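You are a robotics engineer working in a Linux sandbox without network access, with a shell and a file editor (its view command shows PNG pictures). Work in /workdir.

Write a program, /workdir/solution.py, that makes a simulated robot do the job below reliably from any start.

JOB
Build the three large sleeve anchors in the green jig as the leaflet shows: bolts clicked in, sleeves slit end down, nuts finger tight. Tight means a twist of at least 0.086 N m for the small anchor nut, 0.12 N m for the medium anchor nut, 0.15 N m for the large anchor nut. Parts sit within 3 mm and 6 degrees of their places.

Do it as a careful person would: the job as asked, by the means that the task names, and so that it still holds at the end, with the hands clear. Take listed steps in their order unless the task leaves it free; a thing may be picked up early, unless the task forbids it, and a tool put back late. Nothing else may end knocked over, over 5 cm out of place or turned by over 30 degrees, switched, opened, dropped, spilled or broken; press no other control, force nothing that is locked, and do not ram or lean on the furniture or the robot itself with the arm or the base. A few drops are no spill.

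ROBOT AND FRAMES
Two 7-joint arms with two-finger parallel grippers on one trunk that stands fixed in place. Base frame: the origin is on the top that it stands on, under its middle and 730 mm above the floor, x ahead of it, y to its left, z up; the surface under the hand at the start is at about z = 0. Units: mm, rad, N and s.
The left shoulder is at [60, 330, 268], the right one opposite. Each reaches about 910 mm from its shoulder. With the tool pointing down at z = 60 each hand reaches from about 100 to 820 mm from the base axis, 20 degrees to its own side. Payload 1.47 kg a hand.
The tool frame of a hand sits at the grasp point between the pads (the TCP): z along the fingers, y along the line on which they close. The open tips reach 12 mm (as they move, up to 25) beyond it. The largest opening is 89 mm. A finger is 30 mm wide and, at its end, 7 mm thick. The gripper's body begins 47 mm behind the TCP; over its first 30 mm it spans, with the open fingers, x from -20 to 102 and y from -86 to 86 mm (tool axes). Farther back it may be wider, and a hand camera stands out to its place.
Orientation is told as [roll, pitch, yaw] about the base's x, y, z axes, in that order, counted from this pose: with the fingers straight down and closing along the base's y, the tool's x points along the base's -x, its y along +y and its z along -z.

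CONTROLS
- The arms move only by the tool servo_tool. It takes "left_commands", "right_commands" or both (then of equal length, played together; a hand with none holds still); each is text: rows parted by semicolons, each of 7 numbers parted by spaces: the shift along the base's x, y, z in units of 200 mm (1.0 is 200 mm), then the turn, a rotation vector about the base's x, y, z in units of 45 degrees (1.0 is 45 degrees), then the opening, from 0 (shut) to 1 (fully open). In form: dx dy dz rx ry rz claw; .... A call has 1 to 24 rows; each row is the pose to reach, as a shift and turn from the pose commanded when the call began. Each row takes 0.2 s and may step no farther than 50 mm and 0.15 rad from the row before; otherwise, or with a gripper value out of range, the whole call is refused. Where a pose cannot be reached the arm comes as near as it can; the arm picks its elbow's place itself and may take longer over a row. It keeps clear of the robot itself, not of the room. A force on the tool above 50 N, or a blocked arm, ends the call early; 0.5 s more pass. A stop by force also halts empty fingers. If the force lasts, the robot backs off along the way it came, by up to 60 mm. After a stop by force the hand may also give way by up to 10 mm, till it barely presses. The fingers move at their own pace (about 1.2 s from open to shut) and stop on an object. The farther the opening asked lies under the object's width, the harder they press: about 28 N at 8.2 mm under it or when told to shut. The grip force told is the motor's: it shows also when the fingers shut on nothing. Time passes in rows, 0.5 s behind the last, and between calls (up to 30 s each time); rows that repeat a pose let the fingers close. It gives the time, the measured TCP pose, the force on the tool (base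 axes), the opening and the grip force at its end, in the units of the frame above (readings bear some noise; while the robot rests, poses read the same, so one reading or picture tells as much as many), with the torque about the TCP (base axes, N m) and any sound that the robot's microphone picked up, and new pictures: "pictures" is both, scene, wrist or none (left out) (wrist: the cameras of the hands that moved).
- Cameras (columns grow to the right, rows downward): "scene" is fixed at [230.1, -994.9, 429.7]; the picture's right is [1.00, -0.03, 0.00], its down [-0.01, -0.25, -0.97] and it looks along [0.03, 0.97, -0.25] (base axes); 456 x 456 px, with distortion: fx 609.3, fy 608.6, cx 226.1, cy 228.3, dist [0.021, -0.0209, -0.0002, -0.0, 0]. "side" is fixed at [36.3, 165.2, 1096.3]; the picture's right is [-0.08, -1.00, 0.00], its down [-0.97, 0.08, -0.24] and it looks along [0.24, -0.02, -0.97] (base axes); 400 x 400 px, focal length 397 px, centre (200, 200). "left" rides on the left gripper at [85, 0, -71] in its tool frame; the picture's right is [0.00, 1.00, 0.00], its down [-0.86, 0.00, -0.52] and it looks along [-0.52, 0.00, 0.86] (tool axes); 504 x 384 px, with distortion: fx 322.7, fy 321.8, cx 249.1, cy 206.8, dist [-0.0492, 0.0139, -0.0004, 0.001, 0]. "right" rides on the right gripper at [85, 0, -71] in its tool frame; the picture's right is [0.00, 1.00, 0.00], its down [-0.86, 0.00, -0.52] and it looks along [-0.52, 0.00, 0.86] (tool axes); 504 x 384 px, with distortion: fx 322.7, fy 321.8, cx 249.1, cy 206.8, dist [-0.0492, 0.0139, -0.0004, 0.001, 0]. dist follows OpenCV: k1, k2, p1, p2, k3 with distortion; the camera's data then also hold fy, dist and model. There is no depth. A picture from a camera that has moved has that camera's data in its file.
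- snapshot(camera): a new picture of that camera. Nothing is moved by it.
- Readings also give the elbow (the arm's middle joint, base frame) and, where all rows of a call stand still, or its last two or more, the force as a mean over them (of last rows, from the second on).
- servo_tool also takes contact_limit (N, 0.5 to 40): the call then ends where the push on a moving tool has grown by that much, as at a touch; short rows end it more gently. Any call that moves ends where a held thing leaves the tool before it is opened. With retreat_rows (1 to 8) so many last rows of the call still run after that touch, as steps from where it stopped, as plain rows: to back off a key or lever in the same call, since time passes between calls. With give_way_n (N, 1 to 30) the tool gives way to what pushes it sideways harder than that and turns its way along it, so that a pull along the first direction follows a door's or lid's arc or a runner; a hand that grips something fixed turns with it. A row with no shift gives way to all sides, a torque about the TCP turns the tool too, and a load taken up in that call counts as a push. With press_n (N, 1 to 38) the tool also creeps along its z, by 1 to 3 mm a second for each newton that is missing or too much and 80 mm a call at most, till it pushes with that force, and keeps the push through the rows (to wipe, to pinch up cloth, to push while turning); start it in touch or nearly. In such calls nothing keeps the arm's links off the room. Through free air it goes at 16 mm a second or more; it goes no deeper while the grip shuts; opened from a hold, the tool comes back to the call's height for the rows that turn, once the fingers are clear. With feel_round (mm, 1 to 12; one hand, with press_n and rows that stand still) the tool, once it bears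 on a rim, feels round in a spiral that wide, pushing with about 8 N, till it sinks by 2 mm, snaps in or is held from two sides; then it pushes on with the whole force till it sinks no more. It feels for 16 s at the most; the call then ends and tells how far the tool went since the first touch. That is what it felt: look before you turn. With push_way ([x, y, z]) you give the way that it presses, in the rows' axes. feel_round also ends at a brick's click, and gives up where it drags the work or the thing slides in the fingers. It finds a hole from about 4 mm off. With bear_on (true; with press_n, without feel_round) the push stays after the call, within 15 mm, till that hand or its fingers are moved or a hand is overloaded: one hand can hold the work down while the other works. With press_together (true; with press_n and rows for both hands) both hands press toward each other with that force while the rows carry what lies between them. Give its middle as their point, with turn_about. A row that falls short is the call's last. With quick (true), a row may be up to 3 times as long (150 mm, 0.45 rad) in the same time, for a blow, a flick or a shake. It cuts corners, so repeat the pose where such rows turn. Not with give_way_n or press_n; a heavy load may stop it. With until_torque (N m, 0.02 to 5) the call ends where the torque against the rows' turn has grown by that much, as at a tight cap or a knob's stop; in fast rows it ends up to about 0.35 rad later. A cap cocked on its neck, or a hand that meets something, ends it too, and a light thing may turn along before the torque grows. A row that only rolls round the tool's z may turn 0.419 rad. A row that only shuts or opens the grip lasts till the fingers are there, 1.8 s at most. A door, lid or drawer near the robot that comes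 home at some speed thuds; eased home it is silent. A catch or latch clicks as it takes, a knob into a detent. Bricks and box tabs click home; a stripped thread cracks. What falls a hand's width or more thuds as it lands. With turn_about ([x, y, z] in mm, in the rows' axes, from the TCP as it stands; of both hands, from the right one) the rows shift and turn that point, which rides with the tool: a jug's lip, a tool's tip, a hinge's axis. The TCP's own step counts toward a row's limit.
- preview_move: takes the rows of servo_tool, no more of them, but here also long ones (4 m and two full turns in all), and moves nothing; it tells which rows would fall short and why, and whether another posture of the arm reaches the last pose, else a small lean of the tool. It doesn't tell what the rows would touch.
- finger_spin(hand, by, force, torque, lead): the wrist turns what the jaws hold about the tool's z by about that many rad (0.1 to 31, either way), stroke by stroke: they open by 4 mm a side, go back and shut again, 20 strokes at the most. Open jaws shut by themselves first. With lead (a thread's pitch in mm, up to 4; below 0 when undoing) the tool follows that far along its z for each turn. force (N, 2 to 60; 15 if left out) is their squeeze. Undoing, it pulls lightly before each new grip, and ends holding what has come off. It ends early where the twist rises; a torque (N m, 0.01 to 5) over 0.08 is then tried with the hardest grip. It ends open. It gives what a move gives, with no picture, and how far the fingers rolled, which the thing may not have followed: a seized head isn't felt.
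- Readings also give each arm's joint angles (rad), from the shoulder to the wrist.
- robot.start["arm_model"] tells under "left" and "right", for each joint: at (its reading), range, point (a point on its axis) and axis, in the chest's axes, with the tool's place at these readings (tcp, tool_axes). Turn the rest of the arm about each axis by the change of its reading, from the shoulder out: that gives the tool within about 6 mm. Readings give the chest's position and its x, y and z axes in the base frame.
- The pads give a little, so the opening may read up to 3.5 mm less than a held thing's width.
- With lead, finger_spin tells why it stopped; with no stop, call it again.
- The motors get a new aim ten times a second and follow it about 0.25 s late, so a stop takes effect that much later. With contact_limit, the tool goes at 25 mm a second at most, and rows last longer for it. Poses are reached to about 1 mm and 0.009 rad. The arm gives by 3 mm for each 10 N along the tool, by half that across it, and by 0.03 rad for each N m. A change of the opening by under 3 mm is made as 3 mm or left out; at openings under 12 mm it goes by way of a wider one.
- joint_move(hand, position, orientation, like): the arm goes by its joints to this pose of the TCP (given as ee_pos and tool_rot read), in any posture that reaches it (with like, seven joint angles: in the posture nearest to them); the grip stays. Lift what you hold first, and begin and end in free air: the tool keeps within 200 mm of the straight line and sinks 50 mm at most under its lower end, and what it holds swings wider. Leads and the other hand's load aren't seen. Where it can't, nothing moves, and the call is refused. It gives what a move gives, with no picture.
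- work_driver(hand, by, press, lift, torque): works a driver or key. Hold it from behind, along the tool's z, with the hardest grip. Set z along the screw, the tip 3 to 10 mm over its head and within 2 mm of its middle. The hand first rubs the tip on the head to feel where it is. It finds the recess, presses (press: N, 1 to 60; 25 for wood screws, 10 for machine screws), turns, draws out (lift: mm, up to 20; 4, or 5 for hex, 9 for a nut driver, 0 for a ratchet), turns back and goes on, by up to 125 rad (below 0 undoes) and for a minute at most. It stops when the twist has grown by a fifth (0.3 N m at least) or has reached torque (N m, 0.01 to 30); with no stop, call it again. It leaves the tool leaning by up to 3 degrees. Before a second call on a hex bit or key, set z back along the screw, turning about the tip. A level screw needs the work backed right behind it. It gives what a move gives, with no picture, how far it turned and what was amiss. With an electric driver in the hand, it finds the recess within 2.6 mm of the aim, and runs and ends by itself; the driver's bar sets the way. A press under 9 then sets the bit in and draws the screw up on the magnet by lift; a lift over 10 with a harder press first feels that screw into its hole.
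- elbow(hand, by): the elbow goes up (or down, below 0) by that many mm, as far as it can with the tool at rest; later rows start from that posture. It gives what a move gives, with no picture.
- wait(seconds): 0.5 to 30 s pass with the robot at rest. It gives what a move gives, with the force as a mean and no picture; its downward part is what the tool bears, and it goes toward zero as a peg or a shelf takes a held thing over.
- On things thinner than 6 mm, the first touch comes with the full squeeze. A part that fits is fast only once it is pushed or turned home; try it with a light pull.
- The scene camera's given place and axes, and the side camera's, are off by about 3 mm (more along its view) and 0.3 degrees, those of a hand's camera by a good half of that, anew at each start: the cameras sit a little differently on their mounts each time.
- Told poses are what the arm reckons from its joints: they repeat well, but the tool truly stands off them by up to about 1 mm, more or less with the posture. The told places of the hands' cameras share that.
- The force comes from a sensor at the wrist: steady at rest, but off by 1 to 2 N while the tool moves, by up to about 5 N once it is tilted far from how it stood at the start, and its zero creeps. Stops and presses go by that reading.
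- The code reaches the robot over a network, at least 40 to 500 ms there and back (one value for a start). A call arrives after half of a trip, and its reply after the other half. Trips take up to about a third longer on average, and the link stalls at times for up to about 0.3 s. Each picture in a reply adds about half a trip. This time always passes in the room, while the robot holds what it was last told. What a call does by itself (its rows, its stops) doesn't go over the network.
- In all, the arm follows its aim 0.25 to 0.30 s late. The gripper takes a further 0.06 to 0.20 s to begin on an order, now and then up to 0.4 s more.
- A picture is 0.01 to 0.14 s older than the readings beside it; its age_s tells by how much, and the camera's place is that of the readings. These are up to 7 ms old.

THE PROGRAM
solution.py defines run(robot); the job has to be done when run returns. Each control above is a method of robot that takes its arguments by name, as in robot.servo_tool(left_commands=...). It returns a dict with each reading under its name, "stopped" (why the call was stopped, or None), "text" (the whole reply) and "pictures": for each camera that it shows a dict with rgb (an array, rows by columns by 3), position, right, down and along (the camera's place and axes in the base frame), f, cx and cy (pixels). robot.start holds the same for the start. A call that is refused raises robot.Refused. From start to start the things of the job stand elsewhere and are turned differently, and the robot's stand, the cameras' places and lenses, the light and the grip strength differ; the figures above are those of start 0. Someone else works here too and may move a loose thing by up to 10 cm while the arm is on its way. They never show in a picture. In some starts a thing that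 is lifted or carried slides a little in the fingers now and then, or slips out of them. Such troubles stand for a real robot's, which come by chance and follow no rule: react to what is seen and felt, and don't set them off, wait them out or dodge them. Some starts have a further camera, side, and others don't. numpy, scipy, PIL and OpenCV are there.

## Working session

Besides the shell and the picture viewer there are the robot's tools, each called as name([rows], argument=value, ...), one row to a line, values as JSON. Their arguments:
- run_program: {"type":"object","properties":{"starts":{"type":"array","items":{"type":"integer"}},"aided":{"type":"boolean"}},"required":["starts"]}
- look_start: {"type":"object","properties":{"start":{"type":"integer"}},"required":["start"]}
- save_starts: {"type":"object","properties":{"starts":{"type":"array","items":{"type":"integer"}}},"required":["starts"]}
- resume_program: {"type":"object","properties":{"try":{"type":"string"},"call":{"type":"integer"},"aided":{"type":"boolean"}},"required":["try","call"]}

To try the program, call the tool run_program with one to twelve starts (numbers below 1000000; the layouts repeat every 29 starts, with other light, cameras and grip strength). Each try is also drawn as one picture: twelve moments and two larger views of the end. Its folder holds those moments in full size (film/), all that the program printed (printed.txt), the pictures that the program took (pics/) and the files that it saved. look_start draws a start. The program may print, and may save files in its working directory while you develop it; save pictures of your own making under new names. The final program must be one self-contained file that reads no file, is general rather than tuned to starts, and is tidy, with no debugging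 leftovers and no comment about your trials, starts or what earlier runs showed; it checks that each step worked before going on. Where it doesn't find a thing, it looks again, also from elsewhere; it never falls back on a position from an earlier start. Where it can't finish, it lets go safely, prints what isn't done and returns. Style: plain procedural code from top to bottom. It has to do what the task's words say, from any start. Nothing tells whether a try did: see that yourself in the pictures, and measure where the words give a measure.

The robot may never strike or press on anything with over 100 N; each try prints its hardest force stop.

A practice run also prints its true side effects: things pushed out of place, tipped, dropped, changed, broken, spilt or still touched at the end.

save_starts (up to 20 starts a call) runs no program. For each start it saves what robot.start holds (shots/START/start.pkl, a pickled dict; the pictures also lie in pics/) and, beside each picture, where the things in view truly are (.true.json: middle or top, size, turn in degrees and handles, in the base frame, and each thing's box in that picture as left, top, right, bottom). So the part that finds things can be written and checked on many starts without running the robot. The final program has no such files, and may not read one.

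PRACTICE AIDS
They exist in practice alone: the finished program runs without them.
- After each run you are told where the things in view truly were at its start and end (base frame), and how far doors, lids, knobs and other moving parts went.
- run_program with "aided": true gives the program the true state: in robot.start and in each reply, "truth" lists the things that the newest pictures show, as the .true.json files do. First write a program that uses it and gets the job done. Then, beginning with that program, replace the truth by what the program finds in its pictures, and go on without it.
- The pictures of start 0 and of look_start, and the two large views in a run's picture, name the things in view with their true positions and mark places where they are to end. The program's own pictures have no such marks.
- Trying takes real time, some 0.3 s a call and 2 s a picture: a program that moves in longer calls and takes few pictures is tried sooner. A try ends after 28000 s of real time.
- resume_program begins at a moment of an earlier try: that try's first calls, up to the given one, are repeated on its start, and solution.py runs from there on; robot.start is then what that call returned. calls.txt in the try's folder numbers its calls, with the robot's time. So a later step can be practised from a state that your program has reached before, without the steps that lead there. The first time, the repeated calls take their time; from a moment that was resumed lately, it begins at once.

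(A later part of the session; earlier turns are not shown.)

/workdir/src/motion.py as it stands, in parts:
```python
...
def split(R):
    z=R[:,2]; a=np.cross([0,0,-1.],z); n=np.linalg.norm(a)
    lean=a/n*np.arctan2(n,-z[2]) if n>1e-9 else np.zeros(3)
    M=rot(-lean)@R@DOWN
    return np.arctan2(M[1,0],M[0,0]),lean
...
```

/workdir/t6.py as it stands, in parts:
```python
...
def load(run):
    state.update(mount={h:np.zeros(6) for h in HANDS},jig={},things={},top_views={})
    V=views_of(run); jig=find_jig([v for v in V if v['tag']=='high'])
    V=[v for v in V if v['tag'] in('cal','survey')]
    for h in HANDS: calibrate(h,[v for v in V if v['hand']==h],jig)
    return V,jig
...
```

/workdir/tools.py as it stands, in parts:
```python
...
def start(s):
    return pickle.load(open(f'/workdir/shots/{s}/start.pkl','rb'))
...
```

run_program(starts=[116,117,119,120,121,122,124,126,129,132])

```text
start 116: the program ran to its end; ended at 1265 s after 427 calls; force stops 0; side effects: none; picture: runs/031_start116/film.png
truly, at the start (base frame, mm): small slit sleeve middle [268.0, 355.0, 29.0], turned -162.0 degrees; small anchor washer middle [316.0, -128.0, 19.0], turned -91.0 degrees; medium slit sleeve middle [407.0, 329.0, 35.0], turned 20.0 degrees; medium anchor washer middle [319.0, 4.0, 19.0], turned -91.0 degrees; large slit sleeve middle [442.0, 209.0, 41.0], turned 33.0 degrees; large anchor washer middle [318.0, -62.0, 19.0], turned -91.0 degrees; small cone bolt middle [232.0, 468.0, 54.0], turned -69.0 degrees; small anchor nut middle [375.0, 285.0, 5.0], turned -15.0 degrees; medium cone bolt middle [193.0, 570.0, 62.0], turned -69.0 degrees; medium anchor nut middle [271.0, -155.0, 15.0], turned 85.0 degrees; large cone bolt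 middle [213.0, 519.0, 69.0], turned -69.0 degrees; large anchor nut middle [206.0, -83.0, 15.0], turned 90.0 degrees; nut and washer board middle [283.0, -62.0, 11.0], turned -91.0 degrees; bolt and sleeve board middle [180.0, 507.0, 15.0], turned -69.0 degrees; sleeve anchor leaflet middle [586.0, 272.0, 133.0], turned -88.0 degrees
truly, at the end (base frame, mm): small slit sleeve middle [289.0, 305.0, 61.0], turned -119.0 degrees; small anchor washer middle [289.0, 305.0, 92.0], turned -32.0 degrees; medium slit sleeve middle [290.0, 220.0, 67.0], turned -12.0 degrees; medium anchor washer middle [290.0, 220.0, 104.0], turned -76.0 degrees; large slit sleeve middle [290.0, 136.0, 73.0], turned 32.0 degrees; large anchor washer middle [291.0, 135.0, 116.0], turned -80.0 degrees; small cone bolt middle [290.0, 305.0, 59.0], turned -114.0 degrees; small anchor nut middle [290.0, 305.0, 98.0], turned -5.0 degrees; medium cone bolt middle [290.0, 220.0, 67.0], turned -159.0 degrees; medium anchor nut middle [290.0, 220.0, 111.0], turned 108.0 degrees; large cone bolt middle [290.0, 135.0, 74.0], turned -169.0 degrees; large anchor nut middle [290.0, 135.0, 125.0], turned -148.0 degrees

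start 117: the program ran to its end; ended at 1473 s after 483 calls; force stops 0; side effects: none; picture: runs/031_start117/film.png
truly, at the start (base frame, mm): small slit sleeve middle [366.0, 354.0, 29.0], turned -35.0 degrees; small anchor washer middle [203.0, -20.0, 19.0], turned -99.0 degrees; medium slit sleeve middle [188.0, 393.0, 35.0], turned 90.0 degrees; medium anchor washer middle [224.0, 111.0, 19.0], turned -99.0 degrees; large slit sleeve middle [362.0, 447.0, 41.0], turned 149.0 degrees; large anchor washer middle [214.0, 46.0, 19.0], turned -99.0 degrees; small cone bolt middle [214.0, 566.0, 54.0], turned -117.0 degrees; small anchor nut middle [390.0, 297.0, 5.0], turned -120.0 degrees; medium cone bolt middle [265.0, 664.0, 62.0], turned -117.0 degrees; medium anchor nut middle [198.0, 263.0, 6.0], turned 61.0 degrees; large cone bolt middle [240.0, 615.0, 69.0], turned -117.0 degrees; large anchor nut middle [406.0, 168.0, 8.0], turned -129.0 degrees; bolt and sleeve board middle [208.0, 631.0, 15.0], turned -117.0 degrees; sleeve anchor leaflet middle [580.0, 394.0, 133.0], turned -89.0 degrees; nut and washer board middle [179.0, 51.0, 11.0], turned -99.0 degrees
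truly, at the end (base frame, mm): small slit sleeve middle [290.0, 405.0, 61.0], turned -7.0 degrees; small anchor washer middle [290.0, 406.0, 92.0], turned -9.0 degrees; medium slit sleeve middle [290.0, 319.0, 67.0], turned 75.0 degrees; medium anchor washer middle [290.0, 320.0, 104.0], turned -41.0 degrees; large slit sleeve middle [290.0, 235.0, 73.0], turned 104.0 degrees; large anchor washer middle [291.0, 235.0, 116.0], turned -70.0 degrees; small cone bolt middle [290.0, 405.0, 59.0], turned -162.0 degrees; small anchor nut middle [290.0, 405.0, 98.0], turned 72.0 degrees; medium cone bolt middle [290.0, 320.0, 67.0], turned -166.0 degrees; medium anchor nut middle [290.0, 320.0, 111.0], turned 78.0 degrees; large cone bolt middle [290.0, 235.0, 74.0], turned 163.0 degrees; large anchor nut middle [290.0, 235.0, 125.0], turned 46.0 degrees

start 119: the program ran to its end; ended at 1350 s after 473 calls; force stops 0; side effects: none; picture: runs/031_start119/film.png
truly, at the start (base frame, mm): small slit sleeve middle [341.0, 368.0, 29.0], turned 144.0 degrees; small anchor washer middle [354.0, -398.0, 19.0], turned -60.0 degrees; medium slit sleeve middle [190.0, 234.0, 35.0], turned -21.0 degrees; medium anchor washer middle [288.0, -284.0, 19.0], turned -60.0 degrees; large slit sleeve middle [390.0, 433.0, 41.0], turned -74.0 degrees; large anchor washer middle [321.0, -341.0, 19.0], turned -60.0 degrees; small cone bolt middle [350.0, 185.0, 54.0], turned -93.0 degrees; small anchor nut middle [215.0, -31.0, 5.0], turned 14.0 degrees; medium cone bolt middle [356.0, 294.0, 62.0], turned -93.0 degrees; medium anchor nut middle [208.0, -82.0, 6.0], turned 22.0 degrees; large cone bolt middle [353.0, 239.0, 69.0], turned -93.0 degrees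; large anchor nut middle [393.0, -127.0, 8.0], turned -167.0 degrees; sleeve anchor leaflet middle [578.0, -81.0, 133.0], turned -87.0 degrees; bolt and sleeve board middle [318.0, 242.0, 15.0], turned -93.0 degrees; nut and washer board middle [291.0, -359.0, 11.0], turned -60.0 degrees
truly, at the end (base frame, mm): small slit sleeve middle [290.0, 55.0, 61.0], turned 85.0 degrees; small anchor washer middle [290.0, 55.0, 92.0], turned 16.0 degrees; medium slit sleeve middle [290.0, -30.0, 67.0], turned -36.0 degrees; medium anchor washer middle [290.0, -30.0, 104.0], turned -29.0 degrees; large slit sleeve middle [290.0, -115.0, 73.0], turned -148.0 degrees; large anchor washer middle [290.0, -115.0, 116.0], turned -14.0 degrees; small cone bolt middle [290.0, 55.0, 59.0], turned -108.0 degrees; small anchor nut middle [290.0, 55.0, 98.0], turned 160.0 degrees; medium cone bolt middle [290.0, -30.0, 67.0], turned -160.0 degrees; medium anchor nut middle [290.0, -30.0, 111.0], turned -132.0 degrees; large cone bolt middle [290.0, -115.0, 74.0], turned -139.0 degrees; large anchor nut middle [290.0, -115.0, 125.0], turned -11.0 degrees

start 120: the program ran to its end; ended at 1356 s after 418 calls; force stops 0; side effects: none; picture: runs/031_start120/film.png
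truly, at the start (base frame, mm): small slit sleeve middle [208.0, 332.0, 29.0], turned 133.0 degrees; small anchor washer middle [187.0, -52.0, 19.0], turned -110.0 degrees; medium slit sleeve middle [183.0, 285.0, 35.0], turned -21.0 degrees; medium anchor washer middle [233.0, 72.0, 19.0], turned -110.0 degrees; large slit sleeve middle [449.0, 597.0, 41.0], turned -159.0 degrees; large anchor washer middle [210.0, 10.0, 19.0], turned -110.0 degrees; small cone bolt middle [221.0, 566.0, 54.0], turned -88.0 degrees; small anchor nut middle [350.0, 55.0, 5.0], turned -76.0 degrees; medium cone bolt middle [217.0, 676.0, 62.0], turned -88.0 degrees; medium anchor nut middle [177.0, 96.0, 15.0], turned 142.0 degrees; large cone bolt middle [219.0, 621.0, 69.0], turned -88.0 degrees; large anchor nut middle [198.0, 196.0, 8.0], turned 28.0 degrees; bolt and sleeve board middle [184.0, 620.0, 15.0], turned -88.0 degrees; sleeve anchor leaflet middle [550.0, 324.0, 133.0], turned -95.0 degrees; nut and washer board middle [177.0, 22.0, 11.0], turned -110.0 degrees
truly, at the end (base frame, mm): small slit sleeve middle [290.0, 405.0, 61.0], turned 104.0 degrees; small anchor washer middle [290.0, 405.0, 92.0], turned -154.0 degrees; medium slit sleeve middle [290.0, 320.0, 67.0], turned -6.0 degrees; medium anchor washer middle [290.0, 320.0, 104.0], turned -50.0 degrees; large slit sleeve middle [290.0, 235.0, 73.0], turned 155.0 degrees; large anchor washer middle [290.0, 235.0, 116.0], turned -65.0 degrees; small cone bolt middle [290.0, 405.0, 59.0], turned -133.0 degrees; small anchor nut middle [290.0, 405.0, 98.0], turned 10.0 degrees; medium cone bolt middle [290.0, 320.0, 67.0], turned -149.0 degrees; medium anchor nut middle [290.0, 320.0, 111.0], turned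 -177.0 degrees; large cone bolt middle [290.0, 235.0, 74.0], turned -161.0 degrees; large anchor nut middle [290.0, 235.0, 125.0], turned -91.0 degrees

start 121: the program ran to its end; ended at 1271 s after 416 calls; force stops 0; side effects: none; picture: runs/031_start121/film.png
truly, at the start (base frame, mm): small slit sleeve middle [187.0, 602.0, 29.0], turned -48.0 degrees; small anchor washer middle [227.0, -175.0, 19.0], turned -117.0 degrees; medium slit sleeve middle [181.0, 280.0, 35.0], turned -47.0 degrees; medium anchor washer middle [286.0, -57.0, 19.0], turned -117.0 degrees; large slit sleeve middle [273.0, 534.0, 50.0], turned 72.0 degrees; large anchor washer middle [257.0, -116.0, 19.0], turned -117.0 degrees; small cone bolt middle [382.0, 494.0, 54.0], turned -75.0 degrees; small anchor nut middle [415.0, 72.0, 5.0], turned -55.0 degrees; medium cone bolt middle [354.0, 600.0, 62.0], turned -75.0 degrees; medium anchor nut middle [221.0, 132.0, 6.0], turned 106.0 degrees; large cone bolt middle [368.0, 547.0, 69.0], turned -75.0 degrees; large anchor nut middle [397.0, -12.0, 8.0], turned -39.0 degrees; bolt and sleeve board middle [334.0, 538.0, 15.0], turned -75.0 degrees; sleeve anchor leaflet middle [587.0, 220.0, 133.0], turned -101.0 degrees; nut and washer board middle [225.0, -100.0, 11.0], turned -117.0 degrees
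truly, at the end (base frame, mm): small slit sleeve middle [290.0, 305.0, 61.0], turned 166.0 degrees; small anchor washer middle [290.0, 306.0, 92.0], turned 138.0 degrees; medium slit sleeve middle [290.0, 220.0, 67.0], turned -76.0 degrees; medium anchor washer middle [290.0, 220.0, 104.0], turned -87.0 degrees; large slit sleeve middle [290.0, 135.0, 73.0], turned -23.0 degrees; large anchor washer middle [290.0, 136.0, 116.0], turned -125.0 degrees; small cone bolt middle [290.0, 305.0, 59.0], turned -102.0 degrees; small anchor nut middle [290.0, 305.0, 98.0], turned 114.0 degrees; medium cone bolt middle [290.0, 220.0, 67.0], turned -151.0 degrees; medium anchor nut middle [290.0, 220.0, 111.0], turned -131.0 degrees; large cone bolt middle [290.0, 135.0, 74.0], turned -149.0 degrees; large anchor nut middle [290.0, 135.0, 125.0], turned -147.0 degrees

start 122: the program ran to its end; ended at 1386 s after 510 calls; force stops 0; side effects: none; picture: runs/031_start122/film.png
truly, at the start (base frame, mm): small slit sleeve middle [199.0, 382.0, 29.0], turned 74.0 degrees; small anchor washer middle [206.0, -148.0, 19.0], turned -108.0 degrees; medium slit sleeve middle [439.0, 497.0, 10.0], turned -112.0 degrees; medium anchor washer middle [248.0, -23.0, 19.0], turned -108.0 degrees; large slit sleeve middle [367.0, 304.0, 41.0], turned -26.0 degrees; large anchor washer middle [227.0, -86.0, 19.0], turned -108.0 degrees; small cone bolt middle [354.0, 486.0, 54.0], turned -108.0 degrees; small anchor nut middle [340.0, 62.0, 5.0], turned -134.0 degrees; medium cone bolt middle [388.0, 591.0, 62.0], turned -108.0 degrees; medium anchor nut middle [197.0, 88.0, 6.0], turned -121.0 degrees; large cone bolt middle [371.0, 538.0, 69.0], turned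 -108.0 degrees; large anchor nut middle [413.0, -157.0, 8.0], turned 37.0 degrees; sleeve anchor leaflet middle [566.0, 191.0, 133.0], turned -95.0 degrees; bolt and sleeve board middle [338.0, 550.0, 15.0], turned -108.0 degrees; nut and washer board middle [194.0, -75.0, 11.0], turned -108.0 degrees
truly, at the end (base frame, mm): small slit sleeve middle [289.0, 305.0, 61.0], turned 75.0 degrees; small anchor washer middle [289.0, 305.0, 92.0], turned 74.0 degrees; medium slit sleeve middle [290.0, 220.0, 67.0], turned -61.0 degrees; medium anchor washer middle [290.0, 221.0, 104.0], turned -78.0 degrees; large slit sleeve middle [289.0, 135.0, 73.0], turned -71.0 degrees; large anchor washer middle [289.0, 135.0, 116.0], turned -79.0 degrees; small cone bolt middle [290.0, 305.0, 59.0], turned -143.0 degrees; small anchor nut middle [290.0, 305.0, 98.0], turned -64.0 degrees; medium cone bolt middle [290.0, 220.0, 67.0], turned -178.0 degrees; medium anchor nut middle [290.0, 220.0, 111.0], turned -131.0 degrees; large cone bolt middle [290.0, 135.0, 74.0], turned 177.0 degrees; large anchor nut middle [290.0, 135.0, 125.0], turned 175.0 degrees

start 124: the program ran to its end; ended at 1422 s after 530 calls; force stops 0; side effects: none; picture: runs/031_start124/film.png
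truly, at the start (base frame, mm): small slit sleeve middle [473.0, 428.0, 29.0], turned -78.0 degrees; small anchor washer middle [289.0, -121.0, 19.0], turned -54.0 degrees; medium slit sleeve middle [240.0, 370.0, 10.0], turned -112.0 degrees; medium anchor washer middle [211.0, -14.0, 19.0], turned -54.0 degrees; large slit sleeve middle [213.0, 332.0, 41.0], turned 27.0 degrees; large anchor washer middle [250.0, -67.0, 19.0], turned -54.0 degrees; small cone bolt middle [263.0, 488.0, 54.0], turned -69.0 degrees; small anchor nut middle [369.0, 112.0, 5.0], turned 5.0 degrees; medium cone bolt middle [223.0, 590.0, 62.0], turned -69.0 degrees; medium anchor nut middle [175.0, 15.0, 12.0], turned 121.0 degrees; large cone bolt middle [243.0, 539.0, 69.0], turned -69.0 degrees; large anchor nut middle [394.0, -199.0, 8.0], turned 27.0 degrees; sleeve anchor leaflet middle [555.0, 113.0, 133.0], turned -88.0 degrees; nut and washer board middle [222.0, -88.0, 11.0], turned -54.0 degrees; bolt and sleeve board middle [210.0, 526.0, 15.0], turned -69.0 degrees
truly, at the end (base frame, mm): small slit sleeve middle [290.0, 305.0, 61.0], turned -96.0 degrees; small anchor washer middle [290.0, 305.0, 92.0], turned 10.0 degrees; medium slit sleeve middle [290.0, 220.0, 67.0], turned -144.0 degrees; medium anchor washer middle [290.0, 220.0, 104.0], turned -24.0 degrees; large slit sleeve middle [290.0, 135.0, 73.0], turned -31.0 degrees; large anchor washer middle [291.0, 135.0, 116.0], turned -38.0 degrees; small cone bolt middle [290.0, 305.0, 59.0], turned -117.0 degrees; small anchor nut middle [290.0, 305.0, 98.0], turned 64.0 degrees; medium cone bolt middle [290.0, 220.0, 67.0], turned -159.0 degrees; medium anchor nut middle [290.0, 220.0, 111.0], turned 49.0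 degrees; large cone bolt middle [290.0, 135.0, 74.0], turned -168.0 degrees; large anchor nut middle [290.0, 135.0, 125.0], turned -103.0 degrees

start 126: the program ran to its end; ended at 1332 s after 429 calls; force stops 0; side effects: none; picture: runs/031_start126/film.png
truly, at the start (base frame, mm): small slit sleeve middle [453.0, 410.0, 29.0], turned -3.0 degrees; small anchor washer middle [389.0, -359.0, 19.0], turned -94.0 degrees; medium slit sleeve middle [388.0, 463.0, 35.0], turned 165.0 degrees; medium anchor washer middle [399.0, -227.0, 19.0], turned -94.0 degrees; large slit sleeve middle [153.0, 5.0, 41.0], turned -63.0 degrees; large anchor washer middle [394.0, -293.0, 19.0], turned -94.0 degrees; small cone bolt middle [281.0, 264.0, 54.0], turned -88.0 degrees; small anchor nut middle [168.0, 53.0, 5.0], turned -95.0 degrees; medium cone bolt middle [276.0, 374.0, 62.0], turned -88.0 degrees; medium anchor nut middle [112.0, -146.0, 6.0], turned 174.0 degrees; large cone bolt middle [278.0, 319.0, 69.0], turned -88.0 degrees; large anchor nut middle [397.0, -102.0, 8.0], turned 82.0 degrees; sleeve anchor leaflet middle [587.0, 91.0, 133.0], turned -84.0 degrees; bolt and sleeve board middle [243.0, 317.0, 15.0], turned -88.0 degrees; nut and washer board middle [359.0, -291.0, 11.0], turned -94.0 degrees
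truly, at the end (base frame, mm): small slit sleeve middle [290.0, 105.0, 61.0], turned -63.0 degrees; small anchor washer middle [290.0, 105.0, 92.0], turned -34.0 degrees; medium slit sleeve middle [290.0, 20.0, 67.0], turned 96.0 degrees; medium anchor washer middle [291.0, 20.0, 104.0], turned -48.0 degrees; large slit sleeve middle [290.0, -65.0, 73.0], turned -93.0 degrees; large anchor washer middle [291.0, -65.0, 116.0], turned -50.0 degrees; small cone bolt middle [290.0, 105.0, 59.0], turned -119.0 degrees; small anchor nut middle [290.0, 105.0, 98.0], turned -49.0 degrees; medium cone bolt middle [290.0, 20.0, 67.0], turned -162.0 degrees; medium anchor nut middle [290.0, 20.0, 111.0], turned -120.0 degrees; large cone bolt middle [290.0, -65.0, 74.0], turned -137.0 degrees; large anchor nut middle [290.0, -65.0, 125.0], turned -134.0 degrees

start 129: the program ran to its end; ended at 1350 s after 461 calls; force stops 0; side effects: none; picture: runs/031_start129/film.png
truly, at the start (base frame, mm): small slit sleeve middle [427.0, 174.0, 29.0], turned 65.0 degrees; small anchor washer middle [407.0, -459.0, 19.0], turned -78.0 degrees; medium slit sleeve middle [287.0, 338.0, 35.0], turned -12.0 degrees; medium anchor washer middle [380.0, -329.0, 19.0], turned -78.0 degrees; large slit sleeve middle [329.0, 195.0, 12.0], turned 77.0 degrees; large anchor washer middle [394.0, -394.0, 19.0], turned -78.0 degrees; small cone bolt middle [211.0, 80.0, 54.0], turned -105.0 degrees; small anchor nut middle [412.0, -119.0, 5.0], turned 74.0 degrees; medium cone bolt middle [240.0, 186.0, 62.0], turned -105.0 degrees; medium anchor nut middle [428.0, -328.0, 11.0], turned -118.0 degrees; large cone bolt middle [225.0, 133.0, 69.0], turned -105.0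 degrees; large anchor nut middle [169.0, -382.0, 8.0], turned -169.0 degrees; sleeve anchor leaflet middle [574.0, -78.0, 133.0], turned -89.0 degrees; nut and washer board middle [359.0, -401.0, 11.0], turned -78.0 degrees
truly, at the end (base frame, mm): small slit sleeve middle [290.0, 5.0, 61.0], turned -11.0 degrees; small anchor washer middle [290.0, 6.0, 92.0], turned -4.0 degrees; medium slit sleeve middle [290.0, -80.0, 67.0], turned -72.0 degrees; medium anchor washer middle [290.0, -79.0, 104.0], turned -32.0 degrees; large slit sleeve middle [290.0, -165.0, 73.0], turned 30.0 degrees; large anchor washer middle [290.0, -165.0, 116.0], turned -33.0 degrees; small cone bolt middle [290.0, 5.0, 59.0], turned -104.0 degrees; small anchor nut middle [290.0, 5.0, 98.0], turned 63.0 degrees; medium cone bolt middle [290.0, -80.0, 67.0], turned -136.0 degrees; medium anchor nut middle [290.0, -80.0, 111.0], turned 109.0 degrees; large cone bolt middle [290.0, -165.0, 74.0], turned -150.0 degrees; large anchor nut middle [290.0, -165.0, 125.0], turned 47.0 degrees

start 132: the program ran to its end; ended at 1189 s after 420 calls; force stops 0; side effects: none; picture: runs/031_start132/film.png
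truly, at the start (base frame, mm): small slit sleeve middle [294.0, 496.0, 29.0], turned 152.0 degrees; small anchor washer middle [368.0, -42.0, 19.0], turned -87.0 degrees; medium slit sleeve middle [203.0, 264.0, 35.0], turned -75.0 degrees; medium anchor washer middle [362.0, 89.0, 19.0], turned -87.0 degrees; large slit sleeve middle [428.0, 598.0, 41.0], turned -161.0 degrees; large anchor washer middle [365.0, 23.0, 19.0], turned -87.0 degrees; small cone bolt middle [201.0, 487.0, 54.0], turned -97.0 degrees; small anchor nut middle [349.0, 260.0, 5.0], turned -32.0 degrees; medium cone bolt middle [215.0, 596.0, 62.0], turned -97.0 degrees; medium anchor nut middle [467.0, 187.0, 6.0], turned -162.0 degrees; large cone bolt middle [208.0, 542.0, 69.0], turned -97.0 degrees; large anchor nut middle [86.0, 98.0, 8.0], turned -83.0 degrees; sleeve anchor leaflet middle [570.0, 440.0, 133.0], turned -92.0 degrees; nut and washer board middle [330.0, 22.0, 11.0], turned -87.0 degrees; bolt and sleeve board middle [173.0, 546.0, 15.0], turned -97.0 degrees
truly, at the end (base frame, mm): small slit sleeve middle [290.0, 405.0, 61.0], turned 153.0 degrees; small anchor washer middle [290.0, 405.0, 92.0], turned -21.0 degrees; medium slit sleeve middle [290.0, 320.0, 67.0], turned 1.0 degrees; medium anchor washer middle [291.0, 320.0, 104.0], turned -59.0 degrees; large slit sleeve middle [290.0, 235.0, 73.0], turned 140.0 degrees; large anchor washer middle [290.0, 235.0, 116.0], turned -58.0 degrees; small cone bolt middle [290.0, 405.0, 59.0], turned -127.0 degrees; small anchor nut middle [290.0, 405.0, 98.0], turned 12.0 degrees; medium cone bolt middle [290.0, 320.0, 67.0], turned -143.0 degrees; medium anchor nut middle [290.0, 320.0, 111.0], turned -41.0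 degrees; large cone bolt middle [290.0, 235.0, 74.0], turned -172.0 degrees; large anchor nut middle [290.0, 235.0, 125.0], turned -23.0 degrees
```

```bash
cd /workdir; md5sum solution.py final_a.py; for d in runs/031_*; do echo "$d printed: [$(cat $d/printed.txt)] calls $(wc -l < $d/calls.txt) pics $(ls $d/pics | wc -l)"; done; ls runs/031_start116 runs/031_start116/film; head -5 runs/031_start116/calls.txt | cut -c1-300; grep -n finger_spin runs/031_start116/calls.txt | cut -c1-300 | head -20
```

```text
690c644d7bb2691c62882d5f1b3a7074  solution.py
690c644d7bb2691c62882d5f1b3a7074  final_a.py
runs/031_start116 printed: [] calls 427 pics 182
runs/031_start117 printed: [] calls 483 pics 220
runs/031_start119 printed: [] calls 473 pics 190
runs/031_start120 printed: [] calls 418 pics 180
runs/031_start121 printed: [] calls 416 pics 184
runs/031_start122 printed: [] calls 510 pics 210
runs/031_start124 printed: [] calls 530 pics 212
runs/031_start126 printed: [] calls 429 pics 182
runs/031_start129 printed: [] calls 461 pics 194
runs/031_start132 printed: [] calls 420 pics 184
runs/031_start116:
calls.txt
film
film.png
pics
printed.txt
solution.py

runs/031_start116/film:
00_0s.png
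01_44s.png
02_73s.png
03_146s.png
04_211s.png
05_291s.png
06_362s.png
07_500s.png
08_690s.png
09_974s.png
10_1090s.png
11_1265s.png
1 1.2 s servo_tool
2 2.5 s servo_tool
3 4.8 s joint_move
4 5.1 s snapshot
5 8.1 s joint_move
349:349 759.7 s finger_spin
351:351 811.1 s finger_spin
353:353 863.1 s finger_spin
355:355 880.1 s finger_spin
384:384 974.1 s finger_spin
386:386 1023.9 s finger_spin
388:388 1074.6 s finger_spin
390:390 1090.1 s finger_spin
419:419 1203.1 s finger_spin
421:421 1252.8 s finger_spin
```

View /workdir/runs/031_start122/film.png

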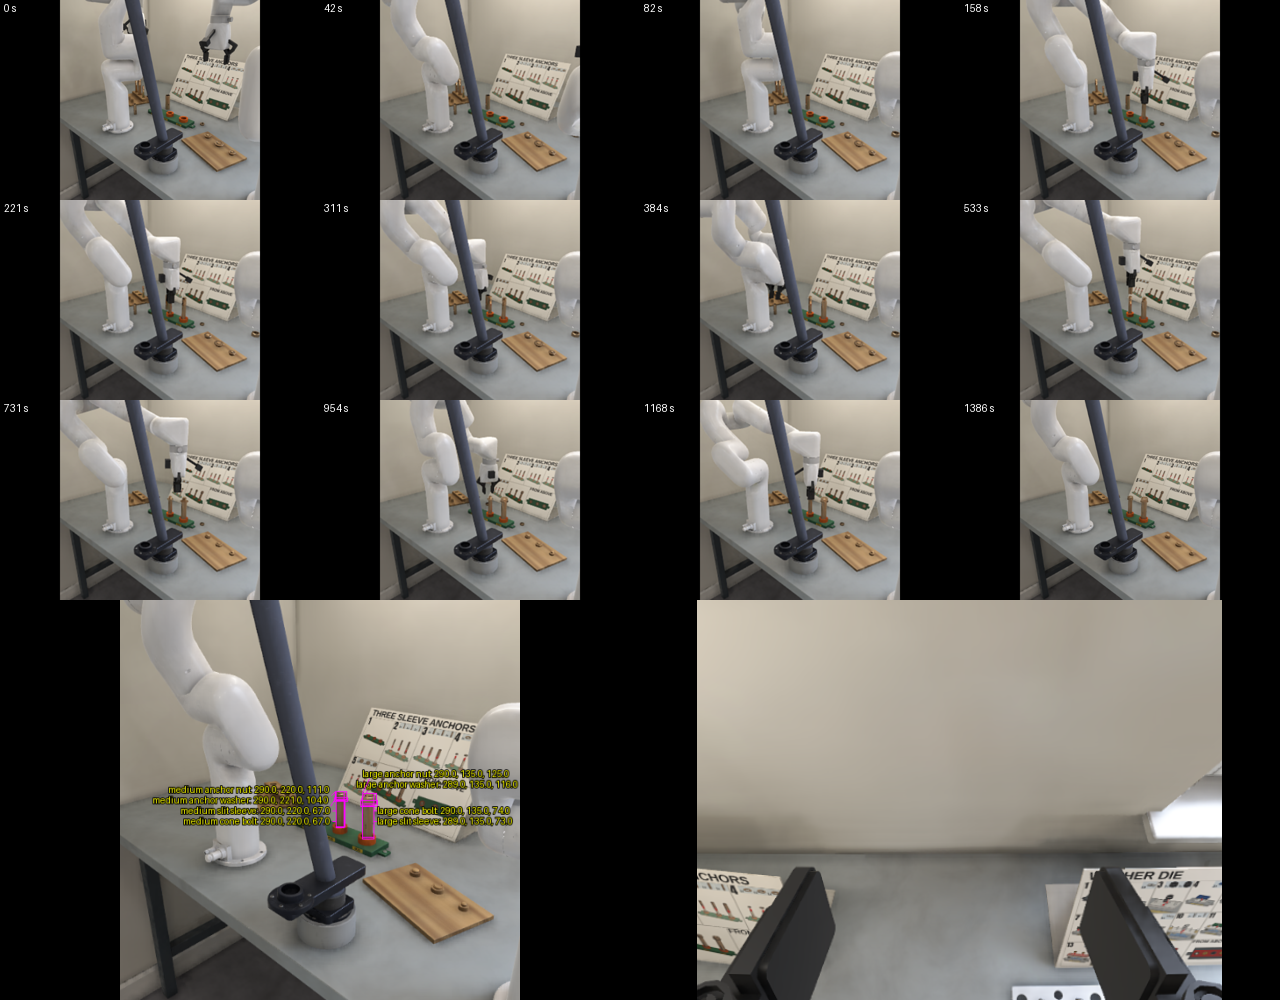

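```bash
cd /workdir && ls runs/031_start116/pics | tail -8; cat runs/031_start116/pics/$(ls runs/031_start116/pics | grep json | tail -1) | head -c 700; echo; cat > seq.py <<'E'
import sys,glob,re
for d in sorted(glob.glob(f'/workdir/runs/{sys.argv[1]}_*')):
    c=[l.split() for l in open(d+'/calls.txt')]
    s=''.join({'servo_tool':'s','joint_move':'j','snapshot':'P','finger_spin':'F'}.get(x[3],'?') for x in c)
    sv=[(m.start()+1,m.group().count('P')) for m in re.finditer(r'(j+P){6,}',s)]
    print(d[-12:],'surveys(call,pics)',sv,'pics',s.count('P'),'spins',[len(m.group().replace('s','')) for m in re.finditer(r'F(sF)*',s)])
E
python3 seq.py 031
```

```text
453_left.json
453_left.png
462_left.json
462_left.png
477_left.json
477_left.png
479_left.json
479_left.png
{"position": [371.1, 160.5, 264.2], "right": [0.2895, -0.9572, -0.0019], "down": [-0.8186, -0.2487, 0.5178], "along": [-0.4961, -0.1483, -0.8556], "f": 322.7, "cx": 249.1, "cy": 206.8, "fy": 321.8, "dist": [-0.0492, 0.0139, -0.0004, 0.001, 0], "model": "radial", "age_s": 0.022}
031_start116 surveys(call,pics) [(3, 24)] pics 87 spins [4, 4, 2]
031_start117 surveys(call,pics) [(3, 24), (396, 16)] pics 106 spins [2, 4, 4]
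031_start119 surveys(call,pics) [(3, 24)] pics 91 spins [2, 4, 4]
031_start120 surveys(call,pics) [(3, 24)] pics 86 spins [2, 4, 4]
031_start121 surveys(call,pics) [(3, 24)] pics 88 spins [2, 4, 4]
031_start122 surveys(call,pics) [(3, 24)] pics 101 spins [2, 4, 4]
031_start124 surveys(call,pics) [(3, 24)] pics 102 spins [2, 4, 4]
031_start126 surveys(call,pics) [(3, 24)] pics 87 spins [2, 4, 4]
031_start129 surveys(call,pics) [(3, 24)] pics 93 spins [2, 4, 4]
031_start132 surveys(call,pics) [(3, 24)] pics 88 spins [2, 4, 4]
```

```bash
cd /workdir && cat > slits.py <<'E'
import sys,glob,json,cv2,numpy as np
run=sys.argv[1]; Y=dict(zip(map(int,sys.argv[2::2]),map(float,sys.argv[3::2])))
tiles=[]
for st,y in Y.items():
    d=f'runs/{run}_start{st}'
    fs=sorted(glob.glob(d+'/pics/*.json'))
    fs=[f for f in fs if 'true' not in f]
    fs=fs[int(len(fs)*0.66):]
    row=[]
    for dy,h,w in((-85,82,25),(0,70,20),(85,58,16)):
        best=None
        for f in fs:
            c=json.load(open(f))
            if 'dist' not in c: continue
            A=np.array([c['right'],c['down'],c['along']]); e=np.array(c['position'])
            ft=np.array([290,y+dy,32.]); v=e-ft-(0,0,h/2); n=v*(1,1,0)/np.hypot(*v[:2]); t=np.cross((0,0,1),n)
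            U,Z=np.meshgrid(np.linspace(-20,20,100),np.linspace(h+22,-8,250))
            P=ft+U[...,None]*t+Z[...,None]*np.array([0,0,1.])+n*w*0.4
            L=(P-e)@A.T
            if L[...,2].min()<20: continue
            px=cv2.projectPoints(L.reshape(-1,3),np.zeros(3),np.zeros(3),np.array([[c['f'],0,c['cx']],[0,c['fy'],c['cy']],[0,0,1]]),np.array(c['dist'],float))[0].reshape(250,100,2).astype(np.float32)
            if px.min()<0 or px[...,0].max()>503 or px[...,1].max()>383: continue
            im=cv2.remap(cv2.imread(f[:-5]+'.png'),px,None,cv2.INTER_CUBIC)
            if (im.max(2)<30).mean()>0.08: continue
            if abs(n[1])>0.85: continue
            s=np.linalg.norm(px[0,50]-px[-1,50])
            if best is None or s>best[0]: best=(s,im)
        im=np.zeros((250,100,3),np.uint8) if best is None else np.clip(best[1]*(190/np.percentile(best[1],97)),0,255).astype(np.uint8)
        row.append(im)
    im=np.hstack(row+[np.full((250,10,3),255,np.uint8)]); cv2.putText(im,str(st),(2,14),0,0.5,(0,255,255),1); tiles.append(im)
while len(tiles)%4: tiles.append(tiles[0]*0)
cv2.imwrite('v/slits.png',np.vstack([np.hstack(tiles[i:i+4]) for i in range(0,len(tiles),4)]))
E
python3 slits.py 031 116 220 117 320 119 -30 120 320 121 220 122 220 124 220 126 20 129 -80 132 320
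python3 - <<'E'
import glob,cv2,numpy as np
d='/workdir/runs/031_start117'
c=[l.split() for l in open(d+'/calls.txt')]
snaps=[int(x[0]) for x in c if x[3]=='snapshot']
fs=sorted(glob.glob(d+'/pics/*.png'))[4:]
print(len(snaps),len(fs))
i=[k for k,s in enumerate(snaps) if s>=396][0]
sel=list(range(i-5,i+1))+[i+15,i+16,i+17]
ims=[]
for k in sel:
    im=cv2.imread(fs[k]); im=np.clip(im*1.4,0,255).astype(np.uint8); cv2.putText(im,str(snaps[k]),(4,20),0,0.7,(0,255,255),2); ims.append(cv2.resize(im,None,fx=.8,fy=.8))
cv2.imwrite('/workdir/v/m117.png',np.vstack([np.hstack(ims[j:j+3]) for j in (0,3,6)]))
print(' '.join(x[0]+x[3][0:2] for x in c[365:400]))
E
```

```text
106 106
366jo 367sn 368se 369se 370se 371se 372se 373se 374jo 375sn 376se 377se 378se 379se 380se 381se 382se 383fi 384se 385fi 386se 387fi 388se 389fi 390se 391se 392sn 393jo 394sn 395se 396jo 397jo 398sn 399jo 400jo
```

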